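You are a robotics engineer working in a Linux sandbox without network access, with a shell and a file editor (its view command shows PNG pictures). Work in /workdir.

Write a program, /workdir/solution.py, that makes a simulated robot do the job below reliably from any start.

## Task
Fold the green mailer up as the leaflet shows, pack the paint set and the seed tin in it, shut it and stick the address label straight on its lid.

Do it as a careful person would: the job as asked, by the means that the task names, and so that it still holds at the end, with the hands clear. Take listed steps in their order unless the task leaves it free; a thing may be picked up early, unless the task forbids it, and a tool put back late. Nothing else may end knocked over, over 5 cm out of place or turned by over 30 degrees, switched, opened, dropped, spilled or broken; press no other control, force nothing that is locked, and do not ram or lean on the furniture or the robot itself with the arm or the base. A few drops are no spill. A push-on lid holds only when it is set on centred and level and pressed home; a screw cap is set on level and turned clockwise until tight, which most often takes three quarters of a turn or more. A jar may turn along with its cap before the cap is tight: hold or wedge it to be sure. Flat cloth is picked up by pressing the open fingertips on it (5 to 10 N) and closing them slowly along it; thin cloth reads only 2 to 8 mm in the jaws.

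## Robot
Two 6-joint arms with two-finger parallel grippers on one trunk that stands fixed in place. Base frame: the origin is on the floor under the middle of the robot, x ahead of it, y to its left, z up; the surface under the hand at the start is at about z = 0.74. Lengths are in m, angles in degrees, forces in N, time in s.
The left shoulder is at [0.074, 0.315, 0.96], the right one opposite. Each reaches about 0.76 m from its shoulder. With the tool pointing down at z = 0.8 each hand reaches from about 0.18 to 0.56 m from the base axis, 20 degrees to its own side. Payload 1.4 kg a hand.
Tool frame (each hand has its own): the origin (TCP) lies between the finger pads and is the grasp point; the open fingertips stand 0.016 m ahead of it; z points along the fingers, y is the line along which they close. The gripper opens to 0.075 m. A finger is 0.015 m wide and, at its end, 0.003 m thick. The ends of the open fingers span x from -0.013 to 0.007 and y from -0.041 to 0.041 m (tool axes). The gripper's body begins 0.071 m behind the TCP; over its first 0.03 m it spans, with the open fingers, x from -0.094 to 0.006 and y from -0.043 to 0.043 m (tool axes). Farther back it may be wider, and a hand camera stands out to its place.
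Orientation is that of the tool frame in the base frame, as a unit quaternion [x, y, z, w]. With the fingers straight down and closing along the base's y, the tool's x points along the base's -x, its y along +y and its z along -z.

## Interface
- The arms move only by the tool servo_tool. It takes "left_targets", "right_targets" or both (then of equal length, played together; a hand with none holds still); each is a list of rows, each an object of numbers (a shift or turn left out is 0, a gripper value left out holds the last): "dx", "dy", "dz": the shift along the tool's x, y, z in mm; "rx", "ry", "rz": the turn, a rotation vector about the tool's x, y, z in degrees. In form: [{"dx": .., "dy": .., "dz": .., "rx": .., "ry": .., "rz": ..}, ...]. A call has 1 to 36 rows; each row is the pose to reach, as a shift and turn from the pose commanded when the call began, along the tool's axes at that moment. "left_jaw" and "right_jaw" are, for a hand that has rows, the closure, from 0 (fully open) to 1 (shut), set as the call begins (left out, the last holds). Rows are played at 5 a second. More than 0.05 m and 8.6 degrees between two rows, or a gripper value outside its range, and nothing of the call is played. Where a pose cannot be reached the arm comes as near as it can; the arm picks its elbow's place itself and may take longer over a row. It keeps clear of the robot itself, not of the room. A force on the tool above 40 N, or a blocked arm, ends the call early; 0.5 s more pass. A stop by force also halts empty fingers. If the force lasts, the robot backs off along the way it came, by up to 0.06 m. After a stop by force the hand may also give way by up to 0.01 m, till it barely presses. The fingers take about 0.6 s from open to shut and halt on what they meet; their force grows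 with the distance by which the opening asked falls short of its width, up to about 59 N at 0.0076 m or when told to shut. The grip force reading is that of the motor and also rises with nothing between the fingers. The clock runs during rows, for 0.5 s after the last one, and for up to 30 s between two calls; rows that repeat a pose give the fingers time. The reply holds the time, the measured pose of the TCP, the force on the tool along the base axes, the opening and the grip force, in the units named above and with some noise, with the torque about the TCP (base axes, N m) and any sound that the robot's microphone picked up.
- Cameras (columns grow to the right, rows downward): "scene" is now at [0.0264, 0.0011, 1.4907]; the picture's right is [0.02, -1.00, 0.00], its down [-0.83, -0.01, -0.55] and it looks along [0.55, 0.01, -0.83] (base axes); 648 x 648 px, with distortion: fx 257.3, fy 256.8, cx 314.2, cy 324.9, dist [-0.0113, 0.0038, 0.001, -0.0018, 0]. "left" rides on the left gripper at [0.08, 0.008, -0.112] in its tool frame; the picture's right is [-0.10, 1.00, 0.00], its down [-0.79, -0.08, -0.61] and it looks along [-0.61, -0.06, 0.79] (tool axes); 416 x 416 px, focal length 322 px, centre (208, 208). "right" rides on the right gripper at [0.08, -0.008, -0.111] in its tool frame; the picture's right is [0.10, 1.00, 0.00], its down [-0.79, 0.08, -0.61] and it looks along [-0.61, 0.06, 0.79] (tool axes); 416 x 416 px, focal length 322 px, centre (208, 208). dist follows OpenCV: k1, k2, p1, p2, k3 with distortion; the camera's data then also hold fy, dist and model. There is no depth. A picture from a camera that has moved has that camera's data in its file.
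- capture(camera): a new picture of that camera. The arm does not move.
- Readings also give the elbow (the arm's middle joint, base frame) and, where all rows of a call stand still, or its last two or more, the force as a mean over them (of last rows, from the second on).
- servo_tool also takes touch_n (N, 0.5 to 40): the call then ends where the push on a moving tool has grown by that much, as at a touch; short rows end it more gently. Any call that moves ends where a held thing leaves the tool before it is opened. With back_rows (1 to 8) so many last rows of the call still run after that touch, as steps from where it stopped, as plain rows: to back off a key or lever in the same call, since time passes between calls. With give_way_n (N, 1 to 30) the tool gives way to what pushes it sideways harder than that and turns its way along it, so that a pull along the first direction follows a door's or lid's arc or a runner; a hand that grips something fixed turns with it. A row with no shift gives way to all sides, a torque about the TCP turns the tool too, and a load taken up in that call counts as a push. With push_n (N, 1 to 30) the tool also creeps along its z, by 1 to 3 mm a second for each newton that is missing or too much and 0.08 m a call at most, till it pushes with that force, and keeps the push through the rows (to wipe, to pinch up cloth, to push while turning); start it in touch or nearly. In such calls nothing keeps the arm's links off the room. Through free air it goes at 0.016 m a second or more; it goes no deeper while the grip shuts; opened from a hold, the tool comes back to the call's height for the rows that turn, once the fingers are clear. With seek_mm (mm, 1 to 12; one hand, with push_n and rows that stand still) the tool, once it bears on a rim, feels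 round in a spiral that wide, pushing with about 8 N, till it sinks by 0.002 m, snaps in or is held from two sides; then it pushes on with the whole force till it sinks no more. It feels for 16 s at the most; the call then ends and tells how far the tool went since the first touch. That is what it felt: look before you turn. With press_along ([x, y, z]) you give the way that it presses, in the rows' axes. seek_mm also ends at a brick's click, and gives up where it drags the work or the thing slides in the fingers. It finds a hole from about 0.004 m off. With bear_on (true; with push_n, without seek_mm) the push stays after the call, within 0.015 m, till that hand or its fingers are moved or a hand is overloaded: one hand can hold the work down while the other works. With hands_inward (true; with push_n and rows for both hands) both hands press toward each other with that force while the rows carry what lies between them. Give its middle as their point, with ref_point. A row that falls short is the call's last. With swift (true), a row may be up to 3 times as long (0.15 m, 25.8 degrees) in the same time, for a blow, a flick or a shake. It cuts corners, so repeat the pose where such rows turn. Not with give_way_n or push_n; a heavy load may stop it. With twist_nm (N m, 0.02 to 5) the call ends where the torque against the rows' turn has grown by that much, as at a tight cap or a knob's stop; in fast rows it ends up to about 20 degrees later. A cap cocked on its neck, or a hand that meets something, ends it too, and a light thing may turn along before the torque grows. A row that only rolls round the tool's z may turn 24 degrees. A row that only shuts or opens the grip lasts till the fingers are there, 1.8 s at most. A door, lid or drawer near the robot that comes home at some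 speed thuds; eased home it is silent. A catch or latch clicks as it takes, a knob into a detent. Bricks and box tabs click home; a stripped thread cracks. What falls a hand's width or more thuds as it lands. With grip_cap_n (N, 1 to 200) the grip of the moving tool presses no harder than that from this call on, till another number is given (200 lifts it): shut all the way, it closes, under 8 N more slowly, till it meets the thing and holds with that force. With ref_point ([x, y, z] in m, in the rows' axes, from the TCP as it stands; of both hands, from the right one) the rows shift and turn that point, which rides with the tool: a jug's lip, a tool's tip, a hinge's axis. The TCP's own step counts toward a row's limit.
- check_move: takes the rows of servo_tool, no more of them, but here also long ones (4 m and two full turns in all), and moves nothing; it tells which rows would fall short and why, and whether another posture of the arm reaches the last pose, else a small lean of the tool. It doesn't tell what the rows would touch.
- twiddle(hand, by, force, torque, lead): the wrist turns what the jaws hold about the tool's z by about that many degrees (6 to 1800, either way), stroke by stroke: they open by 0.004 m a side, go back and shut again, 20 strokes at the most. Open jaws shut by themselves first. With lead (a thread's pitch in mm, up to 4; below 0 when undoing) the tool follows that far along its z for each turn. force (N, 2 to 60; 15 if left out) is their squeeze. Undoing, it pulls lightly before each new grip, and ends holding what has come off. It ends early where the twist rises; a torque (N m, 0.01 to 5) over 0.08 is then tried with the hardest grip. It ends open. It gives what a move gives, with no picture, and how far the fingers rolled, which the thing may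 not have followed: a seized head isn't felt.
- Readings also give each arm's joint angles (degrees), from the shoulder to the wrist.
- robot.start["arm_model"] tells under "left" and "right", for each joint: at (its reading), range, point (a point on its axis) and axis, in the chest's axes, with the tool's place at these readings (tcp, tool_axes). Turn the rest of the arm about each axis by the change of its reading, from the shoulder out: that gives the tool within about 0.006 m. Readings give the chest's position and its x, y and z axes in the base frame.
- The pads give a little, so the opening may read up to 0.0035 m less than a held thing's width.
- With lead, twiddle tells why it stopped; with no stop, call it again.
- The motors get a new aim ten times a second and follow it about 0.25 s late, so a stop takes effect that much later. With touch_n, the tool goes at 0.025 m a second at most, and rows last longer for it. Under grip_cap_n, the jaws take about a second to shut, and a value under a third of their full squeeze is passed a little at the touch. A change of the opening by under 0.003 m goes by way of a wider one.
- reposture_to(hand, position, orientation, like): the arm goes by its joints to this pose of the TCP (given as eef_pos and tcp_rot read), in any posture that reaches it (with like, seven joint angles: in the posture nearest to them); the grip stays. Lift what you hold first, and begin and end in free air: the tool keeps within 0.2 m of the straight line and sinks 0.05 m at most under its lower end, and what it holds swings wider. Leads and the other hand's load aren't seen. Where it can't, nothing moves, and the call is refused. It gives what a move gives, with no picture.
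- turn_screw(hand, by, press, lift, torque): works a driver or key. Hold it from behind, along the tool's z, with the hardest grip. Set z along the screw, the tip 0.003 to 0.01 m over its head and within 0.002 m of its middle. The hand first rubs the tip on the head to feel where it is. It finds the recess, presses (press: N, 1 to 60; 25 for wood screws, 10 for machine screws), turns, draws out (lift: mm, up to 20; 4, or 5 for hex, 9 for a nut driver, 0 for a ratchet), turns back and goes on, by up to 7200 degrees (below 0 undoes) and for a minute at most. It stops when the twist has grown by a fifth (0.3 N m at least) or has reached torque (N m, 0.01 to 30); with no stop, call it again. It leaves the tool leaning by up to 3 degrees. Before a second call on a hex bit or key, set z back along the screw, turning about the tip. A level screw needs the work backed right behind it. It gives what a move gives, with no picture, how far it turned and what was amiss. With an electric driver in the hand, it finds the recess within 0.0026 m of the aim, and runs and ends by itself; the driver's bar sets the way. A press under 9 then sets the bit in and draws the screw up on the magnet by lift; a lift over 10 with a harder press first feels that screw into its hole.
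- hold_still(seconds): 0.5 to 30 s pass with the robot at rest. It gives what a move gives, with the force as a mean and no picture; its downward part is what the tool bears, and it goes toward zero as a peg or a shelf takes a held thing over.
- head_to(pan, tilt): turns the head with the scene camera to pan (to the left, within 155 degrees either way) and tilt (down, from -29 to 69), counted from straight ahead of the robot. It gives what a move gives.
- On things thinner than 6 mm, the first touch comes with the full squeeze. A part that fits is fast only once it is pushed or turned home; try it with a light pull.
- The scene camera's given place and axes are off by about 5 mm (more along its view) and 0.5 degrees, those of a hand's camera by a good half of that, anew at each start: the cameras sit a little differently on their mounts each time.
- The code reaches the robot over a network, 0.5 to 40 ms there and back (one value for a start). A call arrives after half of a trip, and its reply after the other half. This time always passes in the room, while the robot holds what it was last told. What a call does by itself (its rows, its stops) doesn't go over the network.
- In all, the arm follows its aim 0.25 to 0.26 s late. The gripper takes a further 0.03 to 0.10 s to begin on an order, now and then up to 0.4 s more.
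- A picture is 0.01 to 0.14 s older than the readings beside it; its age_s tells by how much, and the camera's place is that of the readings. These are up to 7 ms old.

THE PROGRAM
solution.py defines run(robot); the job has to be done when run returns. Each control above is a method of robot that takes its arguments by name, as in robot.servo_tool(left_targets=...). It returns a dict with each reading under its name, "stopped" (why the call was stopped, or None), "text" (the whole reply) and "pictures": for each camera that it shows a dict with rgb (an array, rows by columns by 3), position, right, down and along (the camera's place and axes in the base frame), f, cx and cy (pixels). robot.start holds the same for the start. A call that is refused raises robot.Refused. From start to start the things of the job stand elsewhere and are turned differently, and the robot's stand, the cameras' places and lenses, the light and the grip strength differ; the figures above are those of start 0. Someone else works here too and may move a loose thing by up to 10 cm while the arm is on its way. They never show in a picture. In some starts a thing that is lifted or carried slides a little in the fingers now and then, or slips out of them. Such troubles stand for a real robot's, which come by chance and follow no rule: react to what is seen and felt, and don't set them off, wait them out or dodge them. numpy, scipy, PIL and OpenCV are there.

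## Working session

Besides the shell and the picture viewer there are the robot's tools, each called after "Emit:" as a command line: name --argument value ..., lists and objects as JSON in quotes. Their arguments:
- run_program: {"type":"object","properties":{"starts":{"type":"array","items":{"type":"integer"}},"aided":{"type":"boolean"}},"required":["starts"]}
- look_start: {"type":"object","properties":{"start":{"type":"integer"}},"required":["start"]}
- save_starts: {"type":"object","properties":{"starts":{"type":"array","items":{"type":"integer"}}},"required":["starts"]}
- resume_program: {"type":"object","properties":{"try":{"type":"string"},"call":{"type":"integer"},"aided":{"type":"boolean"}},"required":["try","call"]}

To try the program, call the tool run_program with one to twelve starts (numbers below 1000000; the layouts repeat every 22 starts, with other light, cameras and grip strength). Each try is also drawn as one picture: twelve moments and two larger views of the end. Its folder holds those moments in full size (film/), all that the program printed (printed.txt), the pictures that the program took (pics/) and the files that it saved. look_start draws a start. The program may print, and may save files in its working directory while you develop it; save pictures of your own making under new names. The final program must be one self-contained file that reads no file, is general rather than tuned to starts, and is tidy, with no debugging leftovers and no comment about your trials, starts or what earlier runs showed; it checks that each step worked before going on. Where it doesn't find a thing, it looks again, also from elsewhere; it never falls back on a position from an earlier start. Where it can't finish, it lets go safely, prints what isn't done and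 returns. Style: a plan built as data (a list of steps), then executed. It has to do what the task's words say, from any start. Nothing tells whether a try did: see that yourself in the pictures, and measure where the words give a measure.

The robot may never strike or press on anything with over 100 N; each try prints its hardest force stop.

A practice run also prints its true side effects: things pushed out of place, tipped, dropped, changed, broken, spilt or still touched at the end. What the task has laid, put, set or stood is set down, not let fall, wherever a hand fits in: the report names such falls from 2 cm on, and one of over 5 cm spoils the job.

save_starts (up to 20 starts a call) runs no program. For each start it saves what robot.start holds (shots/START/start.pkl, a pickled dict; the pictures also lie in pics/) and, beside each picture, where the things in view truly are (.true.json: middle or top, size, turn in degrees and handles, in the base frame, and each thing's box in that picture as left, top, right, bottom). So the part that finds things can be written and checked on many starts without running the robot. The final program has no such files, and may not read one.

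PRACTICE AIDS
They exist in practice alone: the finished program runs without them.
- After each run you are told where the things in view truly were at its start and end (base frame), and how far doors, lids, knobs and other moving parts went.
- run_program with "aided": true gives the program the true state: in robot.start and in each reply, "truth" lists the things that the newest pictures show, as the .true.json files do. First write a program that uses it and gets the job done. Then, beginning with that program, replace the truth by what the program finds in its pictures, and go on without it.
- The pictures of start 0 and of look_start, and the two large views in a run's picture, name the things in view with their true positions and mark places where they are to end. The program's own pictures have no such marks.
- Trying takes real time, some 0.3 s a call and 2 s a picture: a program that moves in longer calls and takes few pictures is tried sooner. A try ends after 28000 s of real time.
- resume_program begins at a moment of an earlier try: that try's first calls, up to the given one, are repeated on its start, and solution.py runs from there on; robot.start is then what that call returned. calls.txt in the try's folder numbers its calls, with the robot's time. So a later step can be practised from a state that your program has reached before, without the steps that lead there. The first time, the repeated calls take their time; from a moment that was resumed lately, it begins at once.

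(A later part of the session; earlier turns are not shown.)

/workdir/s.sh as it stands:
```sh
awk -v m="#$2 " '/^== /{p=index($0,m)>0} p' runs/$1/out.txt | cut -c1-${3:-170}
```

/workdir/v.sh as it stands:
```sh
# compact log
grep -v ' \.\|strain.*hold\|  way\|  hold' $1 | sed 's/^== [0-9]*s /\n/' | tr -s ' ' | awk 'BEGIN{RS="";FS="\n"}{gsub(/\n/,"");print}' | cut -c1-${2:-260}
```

```bash
cd /workdir; cat src/g_slide.py src/i_shut.py
```

```text
# -------------------------------------------------------------------------------------- sliding

PLACES = {'x': np.arange(250, 631, 10), 'y': np.arange(-240, 301, 10), 'yaw': np.arange(-180, 180, 5)}
SLIDING_SPOTS = MM * np.array([(s * x, y, CARD) for s in (1, -1) for x, y in (
    (125, 20), (125, -20), (190, 0), (50, 0), (50, -88), (50, 88), (45, 150), (45, 200), (35, 255))])


def clearances(cell):
    """For all PLACES of the mailer: how far it stays from other things, and its weight from the table's edge."""
    points = placed(cell.mailer.stack(), RIM_PANEL, RIM_POINT)[::3]
    points = apply(turn('z', PLACES['yaw']) @ inverse(cell.mailer.pose), points)[..., :2] / MM
    steps = np.arange(-600, 1000, 5)
    floor = np.stack(np.meshgrid(steps * MM, steps * MM, TABLE + 5 * MM, indexing='ij'), -1)[:, :, 0]
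    free = np.min([block.distance(floor) for block in cell.blocks.values()], 0)
    rows, columns = [((PLACES[key] - steps[0]) // 5) for key in 'xy']
    room = np.stack([np.min([free[np.ix_(rows + i, columns + j)] for i, j in np.round(turned / 5).astype(int)], 0)
                     for turned in points], -1)
    return room, np.broadcast_to((PLACES['x'][:, None, None] + points[..., 0].mean(1)) * MM - cell.table_edge, room.shape)


def chart(cell, goal):
    """A function that gives, from any state of the mailer, its states on the roomiest way to the goal."""
    def index(mailer):
        return np.array([np.abs(wrap(values - mailer[key], 360 if key == 'yaw' else 1e4)).argmin() for key, values in PLACES.items()])

    room, footing = clearances(cell)
    toll = 3 * lack(room, 0.01, 0.035) + 30 * lack(room, -0.003, 0.008) + 10 * lack(footing, 0.04, 0.08)
    toll[[0, -1]] = toll[:, [0, -1]] = 1e6
    moves = np.indices((3, 3, 3)).reshape(3, -1).T - 1
    lengths = np.linalg.norm(moves * (1, 1, 1.5), axis=1)
    to_go, last = np.full(toll.shape, 1e12), None
    to_go[tuple(index(goal))] = 0
    while not np.array_equal(to_go, last):
        last, to_go = to_go, np.minimum(to_go, grey_erosion(to_go, structure=-lengths.reshape(3, 3, 3), mode='wrap') + toll)

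    def path_from(start):
        trail = [index(start)]
        while to_go[tuple(trail[-1] % toll.shape)] > 0:
            ahead = to_go[tuple(((trail[-1] + moves) % toll.shape).T)]
            trail.append(trail[-1] + moves[(ahead + np.where(lengths, lengths, np.inf)).argmin()])
        path = np.array([[values[0] + i * (values[1] - values[0]) for i, values in zip(place, PLACES.values())] for place in trail], float)
        ends = [(mailer['x'], mailer['y'], near[2] + wrap(mailer['yaw'] - near[2])) for mailer, near in ((start, path[0]), (goal, path[-1]))]
        path = uniform_filter1d(np.vstack([[ends[0]] * 2, path[1:-1], [ends[1]] * 2]), 3, axis=0, mode='nearest')
        return [start.changed(dict(zip(PLACES, place))) for place in path]

    return path_from


def towing_strain(cell, hand, poses, mailer):
    arm = cell.arms[hand]
    return (strain(cell, hand, poses, -6 * UP, [mailer], skip=cell.locked) + lack(arm.slack(arm.joints(above(poses, 40))), 4, 14)
            + lack(apply(poses, TIP)[:, 0] - cell.table_edge, 0.02, 0.04))


def worth_of(cell, hand, grips, path):
    """How far along the path, and how easily, the hand can keep each grip (a pose in the mailer's frame)."""
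    costs = np.array([towing_strain(cell, hand, state.pose @ grips, state) for state in path])
    return (np.cumprod(costs < 1.2, 0) * (1 - costs / 3))[3:].sum(0)


def choose_pinch(cell, path, sides):
    """The grip of one hand on a finished side of the box that takes it farthest along the path."""
    options = []
    for side in sides:
        grips = np.array([shift(SIDE[side] * 90 * MM, 0, 56 * MM) @ turn('z', roll) @ DOWN @ turn('y', -tilt)
                          for roll in (90, -90) for tilt in (20, 10, 30, 40, 50)])
        for hand in HANDS:
            options += zip(worth_of(cell, hand, grips, path), [{hand: Way(grip, -1.5 * UP, 36)} for grip in grips])
    return max(options, key=lambda option: option[0])


def choose_fingertips(cell, path):
    """The grips in which both hands' fingertips, pressed on the card, take it farthest along the path."""
    mailer, middle, options = cell.mailer, path[len(path) // 3].pose, []
    spots = SLIDING_SPOTS[mailer.distance(apply(mailer.pose, SLIDING_SPOTS)) < 3 * MM]
    for hand in HANDS:
        x, y, _ = (spots - apply(inverse(middle), cell.arms[hand].foot[:3, 3])).T
        grips = np.vstack([shift(spots) @ turn('z', np.degrees(np.arctan2(y, x))) @ turn('x', SIDE[hand] * lean) @ DOWN
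                           @ turn('y', -tilt) @ shift(0, 0, -16 * MM) for lean in (0, 15) for tilt in range(10, 51, 10)])
        options.append(list(zip(worth_of(cell, hand, grips, path), grips)))
    pairs = [(min(a_worth, b_worth) * np.interp(np.linalg.norm((a - b)[:2, 3]), (0.08, 0.18, 0.35), (0, 0.3, 1)), dict(zip(HANDS, (a, b))))
             for a_worth, a in options[0] for b_worth, b in options[1]]
    best, poses = (0, {}), np.array([state.pose for state in path])
    for worth, grips in sorted(pairs, key=lambda pair: -pair[0]):
        if worth <= best[0]:
            break
        apart = cell.apart({hand: cell.arms[hand].joints(poses @ grips[hand]) for hand in HANDS}, dict.fromkeys(HANDS, 0))
        best = max(best, (worth * np.cumprod(~(apart < 0.025)).mean(), grips), key=lambda pair: pair[0])
    return best[0], {hand: Way(grip, -6 * UP) for hand, grip in best[1].items()}


def choose_flanks(cell, path):
    """The grips in which the hands, with the shut box between them, take it farthest along the path."""
    worths, grips = [], {}
    for hand, s in SIDE.items():
        attitudes = ATTITUDES[(s * ATTITUDES[:, 0, 2] < -0.6) & (ATTITUDES[:, 2, 2] < -0.5)]
        poses = shift(s * 97 * MM, 0, 35 * MM) @ attitudes @ shift(-TIP)
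        worth = worth_of(cell, hand, poses, path)
        worths.append(worth.max())
        grips[hand] = Way(poses[worth.argmax()], np.array([-5 * s, 0, 0]))
    return min(worths), grips


def miss(mailer, goal):
    """How far the mailer is from its goal; under 1 it has arrived."""
    return max(np.hypot(goal['x'] - mailer['x'], goal['y'] - mailer['y']) / 10, abs(wrap(goal['yaw'] - mailer['yaw'])) / 4)


def tow(cell, grips, path_from):
    """Takes the mailer along its path, looking after each short move, for as long as the grips (ways
    in the mailer's frame) last."""
    def force(hand):
        return cell.mailer.pose[:3, :3] @ grips[hand].force

    def clear(hand, pose):
        return shift(-unit(force(hand)) * (24 + grips[hand].opening / 2) * MM) @ pose

    poses = {hand: cell.mailer.pose @ grip.pose for hand, grip in grips.items()}
    for hand, pose in poses.items():
        cell.travel(hand, clear(hand, pose), grips[hand].opening)
    cell.move({hand: [pose] for hand, pose in poses.items()}, speed=0.04)
    cell.move({hand: [Way(pose, force(hand))] * 3 for hand, pose in poses.items()}, jaws=dict.fromkeys(grips, 0), grip_cap_n=40)
    slips = dict.fromkeys(grips, np.zeros(3))
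    for count in range(15):
        path = path_from(cell.mailer)
        ahead = path[3]
        poses = {hand: ahead.pose @ shift(slips[hand]) @ grip.pose for hand, grip in grips.items()}
        joints = {**cell.aim, **{hand: cell.arms[hand].joints(pose) for hand, pose in poses.items()}}
        worst = max(towing_strain(cell, hand, pose[None], ahead)[0] for hand, pose in poses.items())
        if count and (miss(cell.mailer, path[-1]) < 0.6 or worst > 1.5 or cell.apart(joints) < 0.02
                      or max(map(np.linalg.norm, slips.values())) > 0.04):
            break
        forces = {hand: force(hand) - 0.45 * force(hand)[2] * unit(apply(pose, TIP) - apply(cell.aimed(hand), TIP))
                  for hand, pose in poses.items()}
        try:
            cell.move({hand: [Way(cell.aimed(hand), forces[hand]), Way(poses[hand], forces[hand])] for hand in grips})
        except Trouble:
            break
        cell.mailer = fit_mailer([cell.look('scene')], path[2], [])
        slips = {hand: apply(inverse(cell.mailer.pose) @ poses[hand], TIP) - apply(grip.pose, TIP) for hand, grip in grips.items()}
    cell.move({hand: [cell.pose(hand)] * 2 + [clear(hand, cell.pose(hand))] for hand in grips},
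              jaws={hand: grip.opening for hand, grip in grips.items()})


def slide(cell, goal):
    """Slides the mailer over the table to the goal, or as near to it as it will go."""
    path_from, left = chart(cell, goal), [np.inf] * 2
    sides = [side for side in SIDE if side + ' inner wall' in cell.locked]
    while miss(cell.mailer, goal) > 1:
        path = path_from(cell.mailer)
        if cell.mailer['lid'] > 30:
            worth, grips = choose_flanks(cell, path[:12])
        else:
            worth, grips = choose_pinch(cell, path[:30], sides) if sides else choose_fingertips(cell, path[:12])
        if not worth or len(path) >= min(left[:-1]):
            return
        left.append(len(path))
        tow(cell, grips, path_from)
        cell.mailer = fit_mailer([cell.look('scene')], cell.mailer, [])


# ------------------------------------------------------------------------------------- shutting

def fold_wing(cell, hand):
    """At first the fingers bear on the wing's edge, which bends the lid least."""
    s, mailer, wing = SIDE[hand], cell.mailer, hand + ' lid wing'
    x, hooked = s * 122, (-s, 1, -0.6)
    entry = [Touch(mailer, wing, spot, point=hooked) for spot in ((s * 150, 165, 22), (x, 165, 10), (x, 165, 0))]
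    fold = [Touch(mailer.changed({wing: angle, 'lid': mailer['lid'] + 12 * cos_sin(angle)[0]}), wing,
                  (x, np.interp(angle, (50, 110), (165, 176)), 0), 2, point=hooked if angle < 60 else None)
            for angle in np.linspace(mailer[wing] + 14, 146, 11)]
    ease = arc(fold[-1].mailer, {wing: 75, 'lid': mailer['lid']}, wing, (x, 176, 0), 0, (x, 176, 10))
    yield from stroke(cell, hand, entry + fold, ease, [(-5, 0), (-5, -10), (-5, 10)], 4.5, 20, slice(-len(ease), None))


def plan_flap(cell, hand, hold, lean):
    """The ways on which the pinched flap is folded while the lid comes to lean back so far, and their strain."""
    s, mailer, most = SIDE[hand], cell.mailer, 89 - lean / 3
    lids = (0, 90 - lean - mailer[BACK])
    stages = [(mailer, 45), (mailer, 0)] + [
        (mailer.changed({FLAP: angle, 'lid': np.interp(angle, (45, most), lids)}), back)
        for angle, back in zip((*np.linspace(mailer[FLAP] + 15, most, 7), 72, 58, 58), (0,) * 9 + (45,))]
    states = [state for state, _ in stages]
    frames = [state.frames()[FLAP] for state in states]
    options = [[Way(frame @ shift(s * x * MM, 42 * MM, 0) @ turn('z', -s * slant) @ turn('x', 90) @ turn('z', roll)
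                    @ shift(0, 0, -back * MM)) for frame, (_, back) in zip(frames, stages)]
               for slant in range(40, 71, 10) for x in (60, 50) for roll in (0, 180)]
    ways, worst = best_ways(cell, hand, options, states, [hold], [FLAP])
    return ways, worst + (lean / 22) ** 2


def fold_flap(cell, hand):
    """Pinches the tuck flap and turns it about its crease, while the lid stays about upright."""
    hold, cost = plan_ridge(cell, OTHER[hand], [cell.mailer, cell.mailer.changed({FLAP: 90})])
    ways, worst = min((plan_flap(cell, hand, hold, lean) for lean in (3, 8, 13, 18)), key=lambda plan: plan[1])
    yield max(worst, cost)
    press(cell, OTHER[hand], hold)
    cell.travel(hand, ways[0].pose, 30)
    cell.move({hand: [ways[1]] * 2})
    cell.set_jaws(hand, 0, 6, grip_cap_n=60)
    cell.move({hand: ways[2:-3]})
    cell.wait(20)
    cell.move({hand: ways[-3:-1]})
    cell.set_jaws(hand, 20)
    cell.move({hand: ways[-1:]})
    unpress(cell, OTHER[hand])


def lower_lid(cell, hand):
    """With the fingertips astride the flap's crease, presses the lid down so that its wings go in."""
    s, mailer = SIDE[hand], cell.mailer
    states = [mailer] + [mailer.changed({'lid': angle}) for angle in np.linspace(mailer['lid'], 80, 9)]
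    crests = [apply(state.frames()[FLAP], (s * 15 * MM, 0, 0)) + 20 * MM * UP * (state is mailer) for state in states]
    pushes = [0] + [np.interp(state['lid'], (10, 30, 80), (5, 3.5, 1.8)) for state in states[1:]]
    attitudes = [turn('z', mailer['yaw']) @ turn('y', s * lean) @ turn('x', nod) @ turn('z', roll) @ DOWN
                 for nod in (0, 10) for lean in (10, 20, 0, 30, 40) for roll in (0, 180)]
    options = [[Way(shift(crest) @ attitude @ shift(0, 0, -15 * MM), -push * UP, 20) for crest, push in zip(crests, pushes)]
               for attitude in attitudes]
    (over, *ways), worst = best_ways(cell, hand, options, states)
    yield worst
    cell.travel(hand, over.pose, over.opening)
    cell.follow(hand, ways, 6, speed=0.035)
    cell.wait(20)
    cell.move({hand: [Way(way.pose) for way in ways[:3:-1]] + [above(ways[4].pose, 25)]})


def push_flap(cell, hand, plan):
    """Goes through the ways that plan(the other hand's ways) gives, while the other hand backs the lid's crease."""
    s, other, back = SIDE[hand], OTHER[hand], cell.mailer.pose[:3, 1]
    stops, cost = plan_stroke(cell, other, [Touch(cell.mailer, BACK, (s * 10, 104, gap), 2, point=(s * 0.7, 0.15, -1))
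                                            for gap in (15, 0)])
    ways, worst = plan(stops)
    yield max(worst, cost)
    cell.travel(other, stops[0].pose, 0)
    cell.travel(hand, ways[0].pose, ways[0].opening)
    for way in ways:
        given = np.clip((cell.pose(other) - cell.aimed(other))[:3, 3] @ back, 0, 0.01)
        cell.move({hand: [Way(shift(given * back) @ way.pose, way.force)],
                   other: [Way(stops[1].pose, -0.9 * back * (way.force @ back))]}, jaws={hand: way.opening})
    unpress(cell, other, 60)


def curl_flap(cell, hand):
    """With the backs of the fingers, pushes the flap's edge towards the lid's crease: so the flap folds and the lid stays."""
    s, mailer = SIDE[hand], cell.mailer
    rest = min(mailer[FLAP], 62)
    # flap, how far the lid is raised, push, gap
    stages = [(rest, 0, 0, 18), (rest, 0, 0, 0),
              *zip(np.linspace(rest + 11, 118, 6), np.linspace(4, 8, 6), (0.9, 1.6, 2.1, 2.3, 2.3, 2.3), [0] * 6),
              *[(118, 8, 2.3, 0)] * 4, (96, 6, 1.2, 0), (74, 3, 0, 0), (62, 0, 0, 22)]
    states = [mailer.changed({FLAP: flap, 'lid': mailer['lid'] - raised}) for flap, raised, *_ in stages]

    def way(attitude, state, flap, _, push, gap):
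        frames = state.frames()
        edge = apply(frames[FLAP], (s * 4 * MM, 56 * MM, 0))
        towards = unit(apply(frames['lid'], (s * 4 * MM, 0, 0)) - edge)
        return Way(shift(edge - gap * MM * towards) @ attitude @ turn('y', -np.interp(flap, (55, 118), (22, 42)))
                   @ shift(19 * MM, 0, 0), push * towards)

    attitudes = [turn('z', mailer['yaw'] + 90 + s * heading) @ turn('x', s * lean) @ DOWN
                 for lean in (0, 15, -15, 30, -30) for heading in (15, 0, 30, -15, 45)]
    options = [[way(attitude, state, *stage) for state, stage in zip(states, stages)] for attitude in attitudes]
    yield from push_flap(cell, hand, partial(best_ways, cell, hand, options, states, skip=[FLAP]))


def tuck_flap(cell, hand):
    """One fingertip pushes the flap in behind the front wall; the other one then closes on the lid and brings it down."""
    s, mailer = SIDE[hand], cell.mailer
    lid, flap = mailer['lid'], min(mailer[FLAP], 70)
    # lid, flap, the tip's distance from the crease and from the flap, opening, push, drag towards the flap's edge
    stages = [(lid, flap, 41, 15, 68, 0, 0), (lid, flap + 4, 41, 0, 68, 0.8, -0.4), (47, flap / 2 + 41, 41, 0, 68, 1.8, -1.1),
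              (48, 83, 41, 0, 68, 2.6, -1.3), (48, 92, 41, 0, 68, 3.2, -1.1), (49, 101, 41, 0, 61, 3.3, -0.6),
              (51, 107, 41, 0, 54, 3.2, -0.2), (55, 108, 41, 0, 47, 3.1, 0.2), (59, 108, 41, 0, 47, 3.1, 0.5),
              (63, 107, 41, 0, 47, 3, 0.8), (68, 104, 36, 0, 42, 2.2, 1.1), (72, 98, 28, 3, 37, 0, 1.3),
              (77, 95, 19, 5, 30, -0.4, 1.4), (73, 98, 0, 22, 36, 0, 0)]
    states = [mailer.changed({'lid': row[0], FLAP: row[1]}) for row in stages]

    def way(lean, roll, frames, spot, gap, opening, push, drag):
        tip = apply(frames[FLAP], np.array([s * 4, spot, -CARD / 2 - gap]) * MM)
        nod = 63 - np.degrees(np.arcsin(frames['lid'][2, 1]))
        return Way(shift(tip) @ turn('z', mailer['yaw']) @ turn('x', nod) @ shift(0, opening / 2 * MM, lean / 11 * MM)
                   @ turn('y', s * lean) @ turn('z', roll) @ DOWN @ shift(0, 0, -16 * MM),
                   frames[FLAP][:3, :3] @ (0, drag, push), opening)

    options = [[way(lean, roll, state.frames(), *row[2:]) for state, row in zip(states, stages)]
               for lean in (10, 20, 0, 30, 40) for roll in (0, 180)]
    yield from push_flap(cell, hand, partial(best_ways, cell, hand, options, states, skip=[FLAP]))


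def press_lid(cell, hand):
    mailer, spot = cell.mailer, (SIDE[hand] * 10, 215, 0)
    down = arc(mailer, {'lid': 182 - mailer[BACK], FLAP: 88}, 'lid', spot, (2, 4), step=6)
    ways, worst = plan_stroke(cell, hand, [Touch(mailer, 'lid', (*spot[:2], 15))] + down)
    yield worst
    cell.travel(hand, ways[0].pose, 0)
    cell.follow(hand, ways[1:], 8, speed=0.03)
    cell.wait(30)
    unpress(cell, hand, 50)
```

```bash
cd /workdir; cat src/d_cell.py; cat dev/common.py dev/all.py dev/c1.py
```

```text
# --------------------------------------------------------------------------------------- motion

DOWN = turn('y', 180)                    # fingers down, hand camera towards the robot
PARK = {hand: np.array([-56 * SIDE[hand], 9, 91, 78, 0, -16 * SIDE[hand]], float) for hand in HANDS}
STAND = Block(shift(0, 0, 0.796), (0.325, 1.0, 0.2))
MAST = Block(shift(-0.02, 0, 1.2), (0.16, 0.14, 0.8))
HEAD = np.array([0.03, 0, 1.49])
OPEN = 75                                # mm
TIP = np.array([0, 0, 0.014])
JOINT_STEP = np.array([5, 5, 5, 6.5, 6.5, 7.5])      # degrees a row, in free air
NO_FORCE = np.zeros(3)
Way = namedtuple('Way', 'pose force opening', defaults=[NO_FORCE, 0])


class Cell:
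    """The robot, with what is known about its arms and the things on the table."""

    def __init__(self, robot):
        self.robot, self.reply = robot, robot.start
        self.arms = {hand: Arm(hand) for hand in HANDS}
        self.mounts = {hand: inverse(self.read_pose(hand)) @ given_pose(robot.start['pictures'][hand])
                       for hand in HANDS}
        self.opening = {hand: robot.start[hand + '_grip_width'] / MM for hand in HANDS}
        self.command, self.aim, self.force, self.lag = {}, {}, {}, {}
        self.scene_error = np.eye(4)
        self.blocks = {'stand': STAND, 'mast': MAST}
        self.mailer, self.table_edge = Mailer(), None
        self.clicks = 0
        self.locked = set()              # creases that are held and mostly hidden
        self.unsure = set()              # hands whose last command is not known exactly
        self.taken_from = {}             # where a hand took what it carries
        self.last_seen = {}              # where a carried thing was when it left the hand
        self.found = set()               # things seen from near by and not touched since
        self.packed = {}                 # things seen in the box, in the mailer's frame
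        self.forget_commands(HANDS)

    def read_pose(self, hand):
        pose = shift(self.reply[hand + '_eef_pos'])
        pose[:3, :3] = Rotation.from_quat(self.reply[hand + '_tcp_rot']).as_matrix()
        return pose

    def joints(self, hand):
        return self.arms[hand].read_joints(self.read_pose(hand))

    def pose(self, hand):
        return self.arms[hand].pose(self.joints(hand))

    def aimed(self, hand):
        return self.arms[hand].pose(self.aim[hand])

    def push(self, hand):
        arm = self.arms[hand]
        return arm.push(self.joints(hand), arm.read_joints(self.command[hand]) - self.lag[hand] * arm.FRICTION)

    def grip(self, hand):
        return self.reply[hand + '_grip_width'] / MM

    def idle(self, hand):
        return hand not in self.taken_from and self.room(hand, self.aim[hand], 0, self.mailer) > 0.022

    def forget_commands(self, hands):
        for hand in hands:
            self.command[hand], self.aim[hand] = self.read_pose(hand), self.joints(hand)
            self.force[hand], self.lag[hand] = NO_FORCE, np.zeros(6)
            self.unsure.add(hand)

    def restate_command(self, hand):
        """Rows count from the last command, which a stop leaves uncertain; this gives it anew."""
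        pose = self.command[hand]
        with suppress(self.robot.Refused):
            self.reply = self.robot.reposture_to(hand=hand, position=pose[:3, 3].tolist(),
                                                 orientation=Rotation.from_matrix(pose[:3, :3]).as_quat().tolist(),
                                                 like=list(map(float, self.reply[hand + '_joint angles'])))
            self.unsure.discard(hand)

    def wait(self, seconds):
        self.reply = self.robot.hold_still(seconds=seconds)
        self.clicks += 'click' in self.reply['text']

    def look(self, camera):
        picture = self.robot.capture(camera=camera)['pictures'][camera]
        joints = {hand: self.joints(hand) for hand in HANDS}
        if camera in HANDS:
            joints[camera] = self.arms[camera].read_joints(given_pose(picture) @ inverse(self.mounts[camera]))
            pose = self.eye(camera, joints[camera], self.arms[camera].error)
        else:
            pose = given_pose(picture) @ self.scene_error
        view = View(picture, pose, [self.arms[hand].balls(joints[hand], self.grip(hand)) for hand in HANDS])
        view.joints = joints.get(camera)
        return view

    def eye(self, hand, q, error):
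        return self.arms[hand].pose(q, error) @ self.mounts[hand] @ rigid(error[11:14] * MM, error[14:17])

    def room(self, hand, q, opening, mailer, touching=False, skip=()):
        """The arm's least distance from the table, the things on it and the mailer. With `touching`
        the ends of the fingers may be at the table and the mailer."""
        centres, radii = self.arms[hand].balls(np.nan_to_num(q), opening)
        gaps = np.minimum(centres[..., 2] - TABLE, mailer.distance(centres, skip))
        for block in self.packed.values():
            gaps = np.minimum(gaps, block.distance(apply(inverse(mailer.pose), centres)))
        if touching:
            gaps[..., :8] += np.repeat([0.1, 0.016, 0.011, 0.005], 2)
        for name, block in self.blocks.items():
            if name not in skip:
                gaps = np.minimum(gaps, block.distance(centres))
        return (gaps - radii).min(-1)

    def apart(self, q, opening=None):
        (a, a_radii), (b, b_radii) = [self.arms[hand].balls(q[hand], (opening or self.opening)[hand]) for hand in HANDS]
        squares = (a * a).sum(-1)[..., None] + (b * b).sum(-1)[..., None, :] - 2 * a @ np.swapaxes(b, -1, -2)
        return (np.sqrt(np.abs(squares)) - a_radii[:, None] - b_radii).min((-1, -2))

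    def commands(self, tracks, slowness):
        """Rows that the servo takes, as (number in the tracks, {hand: (pose, lag)})."""
        rows, last = [], {hand: (self.command[hand], self.lag[hand]) for hand in tracks}
        led = {hand: self.aim[hand] + self.arms[hand].lead(self.aim[hand], self.force[hand]) for hand in tracks}
        for number, together in enumerate(zip(*tracks.values())):
            count, now = 0, {}
            for hand, (q, force) in zip(tracks, together):
                arm = self.arms[hand]
                step = q + arm.lead(q, force) - led[hand]
                led[hand], lag = led[hand] + step, np.clip(last[hand][1] + step / 0.15, -1, 1)
                if arm.slack(led[hand]) < -2:
                    raise Trouble(f'the {hand} hand cannot reach')
                now[hand] = arm.read_pose(led[hand] + lag * arm.FRICTION), lag
                change = inverse(last[hand][0]) @ now[hand][0]
                count = max(count, np.linalg.norm(change[:3, 3]) / 0.048,
                            np.linalg.norm(rotation_vector(change)) / 8.2, arm.haste(q, step) / 50)
            for share in np.linspace(0, 1, (int(count) + 1) * slowness + 1)[1:]:
                rows.append((number, {hand: (between(last[hand][0], pose, [share])[0], lag)
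                                      for hand, (pose, lag) in now.items()}))
            last = now
        return rows

    def play(self, tracks, jaws=None, slowness=1, patience=8, **options):
        """Plays, for each hand given, a track of (joint angles, force); `jaws` are openings in mm.
        After a jolt that stops the robot and then is gone, the rest is played more slowly. It is also
        played on where the robot stops because card slides between fingers that carry nothing."""
        rows = self.commands(tracks, slowness)
        still = {hand: [(self.aim[hand], self.force[hand])] for hand in HANDS if hand not in tracks}
        closures = {hand + '_jaw': float(np.clip(1 - opening / OPEN, 0, 1)) for hand, opening in (jaws or {}).items()}
        while rows:
            steps = {hand: inverse(self.command[hand]) @ [row[hand][0] for _, row in rows[:36]] for hand in tracks}
            count = min(np.cumprod(np.linalg.norm(rotation_vector(s), axis=1) < 120).sum() for s in steps.values())
            targets = {hand + '_targets': [dict(zip(('dx', 'dy', 'dz', 'rx', 'ry', 'rz'), map(float, row)))
                                           for row in np.c_[s[:, :3, 3] / MM, rotation_vector(s)][:count]]
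                       for hand, s in steps.items()}
            verdict = self.robot.check_move(**targets)['text']
            if 'fall short' in verdict:
                raise Trouble(verdict)
            self.reply = self.robot.servo_tool(**targets, **closures, **options)
            self.opening.update(jaws or {})
            self.clicks += 'click' in self.reply['text']
            stopped = self.reply['stopped']
            if stopped:
                self.forget_commands(HANDS)
                why = re.search(r'row (\d+) \((\w+) hand\): the (force|held thing)', stopped)
                if not why or not patience or np.linalg.norm(self.reply[why[2] + '_force']) > 25:
                    raise Trouble(stopped)
                jolt = why[3] == 'force'
                if slowness > 2 if jolt else self.arms[why[2]].load:
                    raise Trouble(stopped)
                first = rows[np.clip(int(why[1]) - 2 * jolt, 0, count - 1)][0]
                self.play(still, slowness=3)
                return self.play({hand: track[first:] for hand, track in tracks.items()}, jaws,
                                 slowness + jolt, patience - 1, **options)
            if 'out of reach' in self.reply['text']:
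                self.forget_commands(tracks)
                raise Trouble('a move fell short')
            for hand, (pose, lag) in rows[count - 1][1].items():
                self.command[hand], self.lag[hand] = pose, lag
                self.aim[hand], self.force[hand] = tracks[hand][rows[count - 1][0]]
            rows = rows[count:]

    def move(self, ways, speed=0.05, jaws=None, **options):
        """Moves the fingertips of the hands given in straight lines through equally many ways."""
        tracks = {hand: [] for hand in ways}
        last = [Way(self.aimed(hand), self.force[hand]) for hand in ways]
        for together in zip(*ways.values()):
            together = [way if isinstance(way, Way) else Way(way) for way in together]
            count = 1 + int(max(max(np.linalg.norm(apply(b.pose, TIP) - apply(a.pose, TIP)) / (0.2 * speed),
                                    np.linalg.norm(rotation_vector(inverse(a.pose) @ b.pose)) / 5,
                                    np.linalg.norm(b.force - a.force) / 2) for a, b in zip(last, together)))
            share = np.arange(1, count + 1) / count
            for hand, a, b in zip(ways, last, together):
                tracks[hand] += zip(self.arms[hand].joints(between(a.pose, b.pose, share, TIP)),
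                                    a.force + np.outer(share, b.force - a.force))
            last = together
        self.play(tracks, jaws, **options)

    def follow(self, hand, ways, most, **options):
        """Goes through the ways, each time with the push (at most so many newtons) that the last one took.
        Ends early where it takes much more; gives the number of ways gone."""
        extra = 0
        for gone, way in enumerate(ways, 1):
            planned, along = np.linalg.norm(way.force), unit(way.force)
            self.move({hand: [Way(way.pose, along * np.clip(planned + extra, 0, most))]}, jaws={hand: way.opening}, **options)
            extra = self.push(hand) @ along - planned
            if np.linalg.norm(self.push(hand)) > most + 6:
                break
        return gone

    def set_jaws(self, hand, opening, rows=3, **options):
        self.play({hand: [(self.aim[hand], self.force[hand])] * rows}, {hand: opening}, **options)

    def release(self, hand, opening):
        self.set_jaws(hand, opening)
        self.arms[hand].load = []
        del self.taken_from[hand]

    def travel(self, hand, pose, opening=None):
        """Takes the hand through free air to the pose, round whatever is in the way."""
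        arm, start = self.arms[hand], self.aim[hand]
        opening = self.opening[hand] if opening is None else opening
        widest = {**self.opening, hand: max(opening, self.opening[hand])}
        goal = arm.joints(pose)
        if arm.slack(goal) < -2:
            raise Trouble(f'the {hand} hand cannot reach')
        if self.idle(OTHER[hand]) and self.apart({**self.aim, hand: goal}, widest) < 0.04:
            self.park(OTHER[hand])

        def room(q):
            return np.minimum(self.room(hand, q, widest[hand], self.mailer), self.apart({**self.aim, hand: q}, widest))

        def line(stops, step):
            return np.vstack([np.linspace(a, b, 2 + int(np.abs(b - a).max() / step))[1:] for a, b in zip(stops, stops[1:])])

        def shortfall(stops):
            q = np.vstack([start, line(stops, 1.5)])
            gaps, tips = room(q), apply(arm.read_pose(q), TIP)
            wanted = np.minimum.reduce([np.full(len(q), 0.025)] + [
                gaps[end] - 0.003 + 0.2 * np.linalg.norm(tips - tips[end], axis=1) for end in (0, -1)])
            return (wanted - gaps).max()

        random = np.random.default_rng(0)
        ends = (self.aimed(hand), pose)
        routes = [[start, goal]]
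        for size in np.linspace(0.03, 0.25, 300):
            vias = [arm.joints(shift(size * (random.normal(0, 0.4, 3) + (0, 0, 0.7))) @ end
                               @ shift(0, 0, -size * random.random())) for end in ends]
            if random.random() < 0.3:
                vias.insert(1, PARK[hand] / 2 + (start + goal) / 4 + random.normal(0, 15, 6))
            routes.append([start] + [via for via in vias if arm.slack(via) > 0 and random.random() < 0.8] + [goal])
        routes.sort(key=lambda stops: len(line(stops, 1.5)))
        best = (np.inf, None)
        for stops in routes:
            best = min(best, (shortfall(stops), stops), key=lambda pair: pair[0])
            if best[0] <= 0:
                break
        if best[0] > 0.012:
            raise Trouble(f'the {hand} hand has no free way')
        path = np.vstack([start, line(best[1], 1)])
        rows = np.cumsum([0] + [max(np.abs(step / JOINT_STEP).max(), arm.haste(q, step) / 45)
                                for q, step in zip(path, np.diff(path, axis=0))])
        when = np.r_[0.4, np.arange(1.2, rows[-1], 1), rows[-1], rows[-1]]
        self.play({hand: [(q, NO_FORCE) for q in np.transpose([np.interp(when, rows, q) for q in path.T])]},
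                  {hand: opening})
        if hand in self.unsure and room(goal) > 0.015:
            self.restate_command(hand)

    def park(self, *hands):
        for hand in sorted(hands or HANDS, key=lambda hand: -self.aimed(hand)[2, 3]):
            if np.abs(self.aim[hand] - PARK[hand]).max() > 5:
                self.travel(hand, self.arms[hand].pose(PARK[hand]))
def upright(cell,hand,point):
    d=point[:2]-cell.arms[hand].foot[:2,3]
    return shift(point)@turn('z',np.degrees(np.arctan2(d[1],d[0])))@DOWN@turn('y',-np.clip((np.linalg.norm(d)-0.36)*150,8,40))@shift(0,0,-0.016)
def drag(cell,goal,spots={'left':(-125,20),'right':(125,20)}):
    goal=cell.mailer.changed(goal)
    P={h:upright(cell,h,cell.mailer.at(*spots[h],CARD)[:3,3]) for h in HANDS};F=np.array([0,0,-5.])
    G={h:upright(cell,h,goal.at(*spots[h],CARD)[:3,3]) for h in HANDS};D={h:F+2.8*unit(apply(G[h],TIP)-apply(P[h],TIP)) for h in HANDS}
    for h in HANDS: cell.travel(h,above(P[h],20),0)
    cell.move({h:[P[h],Way(P[h],F),Way(P[h],D[h]),Way(G[h],D[h])] for h in HANDS},speed=0.04)
    cell.move({h:[cell.pose(h),above(cell.pose(h),30)] for h in HANDS})
    cell.mailer=goal
QUIET=[]
def probe(cell,tag,hand):
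    if not any(tag.startswith(q) for q in QUIET): peek(cell,tag,hand,cams=[hand])
def do(cell,name,f,*a):
    f(cell,*a);k=len(cell.robot.pics);V=watch(cell);T={}
    cell.mailer=m=fit_mailer(V,cell.mailer,[n for n in STEP_TO if 'top' not in n and n not in cell.locked])
    for p in cell.robot.pics[k:]:
        p['watch']=name
        T.update({n:v for n,v in p['true'].items() if n in('x','y','yaw') and 'green mailer' in p['fresh'] or 'green mailer '+n in p['fresh']})
    if not T: cell.mailer=Mailer(p['mailer'])
    mark(cell,name);print('     misfit',*[f'{SH.get(n,n)}{m[n]-T[n]:+.0f}' for n in T if abs(m[n]-T[n])>4])
def true_block(cell,name):
    if name not in cell.robot.truth: return cell.blocks[name]
    t=cell.robot.truth[name];g=cell.gauge
    return Block(shift(np.array(t['centre'])+(g[0]*MM,g[1]*MM,0))@turn('z',t['yaw']),tuple(t['size']))
def main(cell):
    DETAIL.extend(['raise_side','roll_side','seat_side','curl_flap','tuck_flap'])
    WAITS.extend(['fold_wing','fold_flap','lower_lid'])
    work(cell)
_move2=Cell.move
def move2(s,ways,*a,**k):
    if NOW[0]!='tuck_flap' or len(ways)<2: return _move(s,ways,*a,**k)
    _move(s,ways,*a,**k);peek(s,' .t',*ways,cams=['scene','left'])
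    m=s.seen;Fr=m.frames();P=s.pose('left')
    tips=sorted([apply(P,(0,y*s.grip('left')/2000,.016)) for y in(-1,1)],key=lambda p:p@m.pose[:3,1])
    print('      w',round(s.grip('left')),'front',(apply(inverse(Fr[FLAP]),tips[0])/MM)[1:],'rear',(apply(inverse(Fr['lid']),tips[1])/MM)[1:],np.array([m[BACK],m['lid'],m[FLAP]]),BACK in m.fresh)
Cell.move=move2
def main(cell):
    Foreman.TRIES=2
    cell.boss[2]='curl the flap under'
    work(cell,'press the lid shut')
```

```bash
cd /workdir; cat w.sh f.sh; cat dev/wrap.py | head -150
```

```text
# troubles only
for d in runs/$1*; do echo "### ${d#runs/}"; sh v.sh $d/out.txt 2000 | grep -v calibrate | grep 'While\|FAILED\|GAVE\|Error\|ALL DONE\|RETRY' | sed 's/While trying to [^:]*:/!!/g' | cut -c1-${2:-300} | head -${3:-4}; done
r=$1; shift; while [ -n "$1" ]; do echo "### $1 $2"; sh s.sh ${r}_start$1 $2 ${W:-200} | sed 's/^[0-9]* #[0-9]* *//;s/\.follow //' | grep -v 'unpress [rl].*w0 *$\|^=='; shift; shift; done

# ===== development wrapper =====
import pickle, sys, traceback, base64, zlib, time
np.set_printoptions(suppress=True, linewidth=200, precision=1)
SH={'front wall':'F','back wall':'B','lid':'lid','tuck flap':'tuck'}
for s_ in HANDS:
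    for n_,k_ in (('front ear','fe'),('back ear','be'),('outer wall','o'),('wall top','t'),('inner wall','i'),('lid wing','w')): SH[s_+' '+n_]=s_[0].upper()+k_
class Spy:
    def __init__(s, r): s.r=r; s.start=r.start; s.Refused=r.Refused; s.n=0; s.truth={}; s.pics=[]; s.t=0; s.fresh=[]; s.note(r.start)
    def note(s, o):
        s.t=o.get('t',s.t)
        if o.get('truth') is not None:
            s.fresh=[t['name'] for t in o['truth']]
            for t in o['truth']: s.truth[t['name']]=t
    def __getattr__(s, k):
        def f(**kw):
            s.n+=1; o=getattr(s.r,k)(**kw); s.note(o)
            for line in o['text'].splitlines():
                if any(w in line for w in ('click','thud','sound','heard','crack')): print('   sound',s.t,line[:100])
            if o.get('stopped'): print('   stop',s.t,o['stopped'][:90],[f.name for f in traceback.extract_stack() if f.name not in('f','play','move','move_')][-2:])
            return o
        return f
def true_mailer(cell):
    T=cell.robot.truth; m=Mailer(cell.mailer or {})
    for n in SH:
        if 'green mailer '+n in cell.robot.fresh: m[n]=T['green mailer '+n]['now']
    for h in HANDS:
        if f'green mailer {h} inner wall' in cell.robot.fresh: m[h+' inner wall']+=T.get(f'green mailer {h} wall top',{'now':0})['now']
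    if 'green mailer' in cell.robot.fresh:
        t=T['green mailer']; d=getattr(cell,'gauge',(0,0,0)); m.update(x=t['centre'][0]*1000+d[0],y=t['centre'][1]*1000+d[1],yaw=t['yaw']+d[2],tilt=t['tilt'])
    m.fresh=[n for n in SH if 'green mailer '+n in cell.robot.fresh]+['x','y','yaw','tilt']*('green mailer' in cell.robot.fresh)
    return m
LAST=Mailer()
def brief(m):
    c=[n for n in ('x','y','yaw','tilt',*SH) if n in m.fresh and abs(m[n]-LAST[n])>1.4];LAST.update({n:m[n] for n in c})
    return ' '.join(f"{SH.get(n,n)}={m[n]:.0f}" for n in c)
def show(cell, tag='', *hands):
    s=f"{cell.robot.t:.0f} #{cell.robot.n} {tag} "; I=inverse(cell.mailer.pose)
    for h in hands:
        s+=f"{h[0]}{np.round(apply(I@cell.pose(h),TIP)/MM).astype(int).tolist()} e{np.round(I[:3,:3]@(apply(cell.pose(h),TIP)-apply(cell.aimed(h),TIP))/MM).astype(int).tolist()} F{np.round(I[:3,:3]@cell.push(h),1).tolist()} w{cell.grip(h):.0f} "
    print((s+(brief(true_mailer(cell)) if cell.robot.truth else '')).replace(', ',','))
_look=Cell.look
def look_(s,c):
    v=_look(s,c); s.robot.pics.append(dict(n=s.robot.n,cam=c,picture={k:x for k,x in v.lens.items() if k!='rgb'},pose=v.pose,balls=[s.arms[h].balls(s.joints(h),s.grip(h)) for h in HANDS],mailer=dict(s.mailer or {}),true=dict(true_mailer(s)),truth=dict(s.robot.truth),fresh=s.robot.fresh,tool={h:s.pose(h) for h in HANDS})); return v
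Cell.look=look_
def plain(v):
    if isinstance(v,Mailer): return ('@M',{k:float(x) for k,x in v.items()})
    if isinstance(v,Block): return ('@B',plain(v.pose),plain(v.size))
    if isinstance(v,Arm): return ('@A','left' if v.foot[1,3]>0 else 'right',plain(v.error))
    if isinstance(v,Way): return ('@W',*map(plain,v))
    if isinstance(v,set): return ('@S',sorted(v))
    if isinstance(v,np.ndarray): return ('@N',v.tolist())
    if isinstance(v,np.generic): return v.item()
    if isinstance(v,dict): return {k:plain(x) for k,x in v.items()}
    if isinstance(v,(list,tuple,set)): return [plain(x) for x in v]
    return v
def rich(v):
    if isinstance(v,tuple):
        if v[0]=='@M': return Mailer(v[1])
        if v[0]=='@B': return Block(rich(v[1]),rich(v[2]))
        if v[0]=='@W': return Way(*map(rich,v[1:]))
        if v[0]=='@S': return set(v[1])
        if v[0]=='@N': return np.array(v[1])
        a=Arm(v[1]); a.error=rich(v[2]); return a
    if isinstance(v,dict): return {k:rich(x) for k,x in v.items()}
    if isinstance(v,list): return [rich(x) for x in v]
    return v
def mark(cell,name):
    open(f'mark_{name}.txt','w').write(repr((cell.robot.n,plain({k:v for k,v in cell.__dict__.items() if k not in('robot','reply')}))))
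    show(cell,'== '+str(name))
final_run=run
def run(robot):
    spy=Spy(robot); out=sys.stdout; sys.stdout=open('out.txt','w',buffering=1)
    try:
        if MARKS:
            MARK=min(MARKS,key=lambda m:sum(np.linalg.norm(rich(m[1]['command'])[h][:3,3]-robot.start[h+'_eef_pos']) for h in HANDS)) if 'left_eef_pos' in robot.start else MARKS[0]
            if len(MARKS)>1 and 'left_eef_pos' not in robot.start:
                o=robot.hold_still(seconds=0.5);MARK=min(MARKS,key=lambda m:sum(np.linalg.norm(rich(m[1]['command'])[h][:3,3]-o[h+'_eef_pos']) for h in HANDS));MARK=(MARK[0]+1,MARK[1])
            cell=Cell.__new__(Cell); cell.__dict__.update(rich(MARK[1])); cell.__dict__.setdefault("clicks",0); cell.unsure=set(cell.__dict__.get("unsure",HANDS)); cell.locked=set(cell.__dict__.get("locked",[])); cell.robot=spy; cell.reply=robot.start; spy.n=MARK[0]
            if 'left_eef_pos' not in robot.start: cell.wait(0.5)
        else: cell=Cell(spy)
        main(cell)
    except Exception: print([(f.name,f.lineno) for f in traceback.extract_tb(sys.exc_info()[2])][1:], repr(sys.exc_info()[1])[:400])
    sys.stdout.close(); sys.stdout=out
    pickle.dump(spy.pics,open('views.pkl','wb'))
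def peek(cell,tag,*hands,cams=('scene',),keep=False):
    F=[]
    for c in cams:
        cell.look(c);F+=cell.robot.fresh;cell.robot.fresh=F
        if cell.robot.truth: cell.seen=true_mailer(cell)
        if keep and cell.robot.truth: cell.mailer=cell.seen
    show(cell,tag,*hands)
def att(cell,pose):
    R=inverse(cell.mailer.pose)[:3,:3]@pose[:3,:3];z=-R[:,2]
    return f"[lean{np.degrees(np.arccos(min(1,z[2]))):.0f}@{np.degrees(np.arctan2(z[1],z[0])):.0f} cam@{np.degrees(np.arctan2(R[1,0],R[0,0])):.0f}]"
def told(cell,tag,plan):
    ways,hold,c=plan;A=[att(cell,w.pose) for w in ways]
    print(tag,f'strain {c:.2f} hold',att(cell,hold.pose),(apply(inverse(cell.mailer.pose)@hold.pose,TIP)/MM).round()[:2],'push',*[a for i,a in enumerate(A) if i==0 or a!=A[i-1]]);return ways,hold
def terms(cell,hand,way,mailer,others):
    arm,o=cell.arms[hand],cell.arms[OTHER[hand]];q=arm.joints(way.pose);led=q+arm.lead(q,way.force)
    s=np.minimum(q-arm.LOW,arm.HIGH-q);c,r=arm.balls(np.nan_to_num(q),0);add=np.r_[np.repeat([0.1,0.016,0.011,0.005],2),np.zeros(len(r)-8)]
    G={'table':c[:,2]-TABLE+add-r,**{k:b.distance(c)-r for k,b in cell.blocks.items()},**{SH.get(n,n):mailer.distance(c,[p for p in PANELS if p!=n])+add-r for n in PANELS}}
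    k=min(G,key=lambda k:G[k].min())
    ap=min([min(cell.apart({hand:q,OTHER[hand]:o.joints(w.pose)},dict(left=0,right=0)),cell.apart({hand:led,OTHER[hand]:o.joints(w.pose)+o.lead(o.joints(w.pose),w.force)},dict(left=0,right=0))) for w in others]+[1])
    return f"{att(cell,way.pose)} J{s.argmin()+1}:{s.min():.0f} {k}#{G[k].argmin()}:{G[k].min()/MM:.0f} ap{ap/MM:.0f} sag{np.linalg.norm((arm.read_pose(led)-arm.read_pose(q))[:3,3])/MM:.0f}"
_pp=plan_pair
def plan_pair(cell,hand,touches,*a,**k):
    ways,hold,c=_pp(cell,hand,touches,*a,**k)
    C=[strain(cell,hand,w.pose[None],w.force,[t.mailer],[hold])[0] for w,t in zip(ways,touches)]
    for i in sorted(np.argsort(C)[-2:]):
        if C[i]>0.6: print(f'   way{i} {C[i]:.1f}',terms(cell,hand,ways[i],touches[i].mailer,[hold]))
    C=[strain(cell,OTHER[hand],hold.pose[None],hold.force,[t.mailer],ways)[0] for t in touches[k.get('held',slice(None))]];i=np.argmax(C)
    if C[i]>0.6: print(f'   hold{i} {C[i]:.1f}',terms(cell,OTHER[hand],hold,touches[i].mailer,ways))
    told(cell,sys._getframe(2).f_code.co_name,(ways,hold,c))
    return ways,hold,c
def told(cell,tag,plan):
    ways,hold,c=plan;A=[att(cell,ways[i].pose) for i in np.linspace(0,len(ways)-1,4).astype(int)]
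    print(tag,f'strain {c:.2f} hold',att(cell,hold.pose),(apply(inverse(cell.mailer.pose)@hold.pose,TIP)/MM).round()[:2],'push',*[a for i,a in enumerate(A) if i==0 or a!=A[i-1]]);return ways,hold

DETAIL=[];WAITS=[]
_move=Cell.move
def move_(s,ways,*a,**k):
    _move(s,ways,*a,**k);who=sys._getframe(1).f_code.co_name;up=sys._getframe(2).f_code.co_name
    if any(d in (who,up,NOW[0]) for d in DETAIL): peek(s,' .'+who,*ways,cams=list(ways))
    else: s.robot.fresh=[];show(s,' .'+who,*ways)
Cell.move=move_
_wait=Cell.wait
def wait_(s,t):
    _wait(s,t)
    if t>1 and s.mailer: peek(s,' .wait',*HANDS,cams=['scene',*HANDS] if NOW[0] in DETAIL+WAITS else [NOW[1]])
Cell.wait=wait_
NOW=['','scene']
_observe=observe
def observe(cell,views=None,hidden=()):
    L=_observe(cell,views,hidden);T={};m=cell.mailer
    if cell is not NOW[2]: NOW[3:]=[L,m];return L
    for p in cell.robot.pics[-3:]:
        p['watch']=f'{NOW[0]}{cell.robot.n}'
        T.update({n:v for n,v in p['true'].items() if n in('x','y','yaw') and 'green mailer' in p['fresh'] or 'green mailer '+n in p['fresh']})
    TT[:]=[T];tell(m,*([f'doubt{NOW[3]-L:.0f}'] if len(NOW)>3 and NOW[3]-L>25 else []));return L
TT=[{}]
def tell(m,*x):
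    T=TT[0];c=[n for n in ('x','y','yaw',*SH) if abs(m[n]-SEEN[n])>3];SEEN.update({n:m[n] for n in c})
    print('  seen',*[f'{SH.get(n,n)}={m[n]:.0f}' for n in c],'|',*[f'{SH.get(n,n)}{m[n]-T[n]:+.0f}' for n in T if abs(wrap(m[n]-T[n]))>5],*x)
SEEN=Mailer()
_choose=choose_place
def choose_place(cell,step,c):
    t=time.process_time();out=sys.stdout;sys.stdout=open('/dev/null','w')
    try: p=_choose(cell,step,c)
    finally: sys.stdout=out
```

```bash
cd /workdir; W=150 sh f.sh 091 21 1290 | head -120
```

```text
### 21 1290
```

```bash
cd /workdir; sed -n '150,200p' dev/wrap.py; cat s.sh; grep -n '==' runs/091_start21/out.txt | tail -12
```

```text
    finally: sys.stdout=out
    print(f'  strain {c:.1f}',*([] if p is cell.mailer else ['-> slide',*[round(p[k]) for k in PLACES]]),f'({time.process_time()-t:.0f}s)'*(time.process_time()-t>1));return p
choose_place_=choose_place
_attempt=Foreman.attempt
def attempt_(s,step):
    c=s.cell;NOW[:]=step.action.__name__,(step.args[0] if step.args else 'scene'),c
    c.boss=[s.tried,s.finished,TOP[0]];name=f'{c.robot.n}'
    open(f'mark_{name}.txt','w').write(repr((c.robot.n,plain({k:v for k,v in c.__dict__.items() if k not in('robot','reply')}))))
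    print(f'== {c.robot.t:.0f}s #{name}',NOW[0],*step.args,'RETRY'*(step.what in s.tried))
    _attempt(s,step)
    if len(NOW)>3 and c.mailer is NOW[4]: tell(c.mailer)
    if step.action is survey and c.mailer and 'green mailer' in c.robot.truth:
        t=c.robot.truth['green mailer'];m=c.mailer;c.gauge=(m['x']-t['centre'][0]*1000,m['y']-t['centre'][1]*1000,0);print('  gauge',np.round(c.gauge),'edge',round(c.table_edge,3),list(c.blocks))
    if step.action is calibrate: print('  .',c.arms[step.args[0]].error.round(1))
    if not s.holds(step): print('  FAILED')
Foreman.attempt=attempt_
TOP=['']
_let_go=let_go
def let_go(cell):
    if sys.exc_info()[2]: print('  at',sys.exc_info()[0].__name__,*[f.name for f in traceback.extract_tb(sys.exc_info()[2])][2:])
    _let_go(cell)
def work(cell,stop=None):
    f=Foreman(cell,make_plan());names=list(f.steps)
    if hasattr(cell,'boss'): f.tried,f.finished,first=cell.boss;names=names[names.index(first):]
    for n in names:
        TOP[0]=n
        if not f.ensure(f.steps[n]):
            print('GAVE UP',n)
            if f.steps[n].vital: break
        if stop and stop in n: return
    else: print('ALL DONE',round(cell.robot.t),'cpu',round(time.process_time()))
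    let_go(cell);watch(cell);cell.park()
_tow=tow
def tow(cell,grips,path_from):
    n=cell.robot.n;a=Mailer(cell.mailer)
    _tow(cell,grips,path_from);m=cell.mailer;t=true_mailer(cell)
    print('  tow',*[(apply(g.pose,TIP)/MM).round().astype(int)[:2].tolist() for g in grips.values()],f'{(cell.robot.n-n-10)//3}x ->',*[round(m[k]) for k in PLACES],*[f'({k}{wrap(m[k]-t[k]):+.0f})' for k in PLACES if abs(wrap(m[k]-t[k]))>4])
awk -v m="#$2 " '/^== /{p=index($0,m)>0} p' runs/$1/out.txt | cut -c1-${3:-170}
329:== 1570s #1000 pack left seed tin 
339:== 1612s #1036 locate left paint set 
340:== 1618s #1039 pack left paint set 
350:== 1659s #1075 fold_wing left 
372:== 1734s #1126 fold_wing right 
393:== 1810s #1177 fold_flap left 
403:== 1877s #1212 lower_lid left 
417:== 1934s #1249 curl_flap left 
436:== 1979s #1327 tuck_flap left 
456:== 2026s #1401 tuck_flap left RETRY
476:== 2075s #1475 tuck_flap left RETRY
496:== 2126s #1549 tuck_flap left RETRY
```

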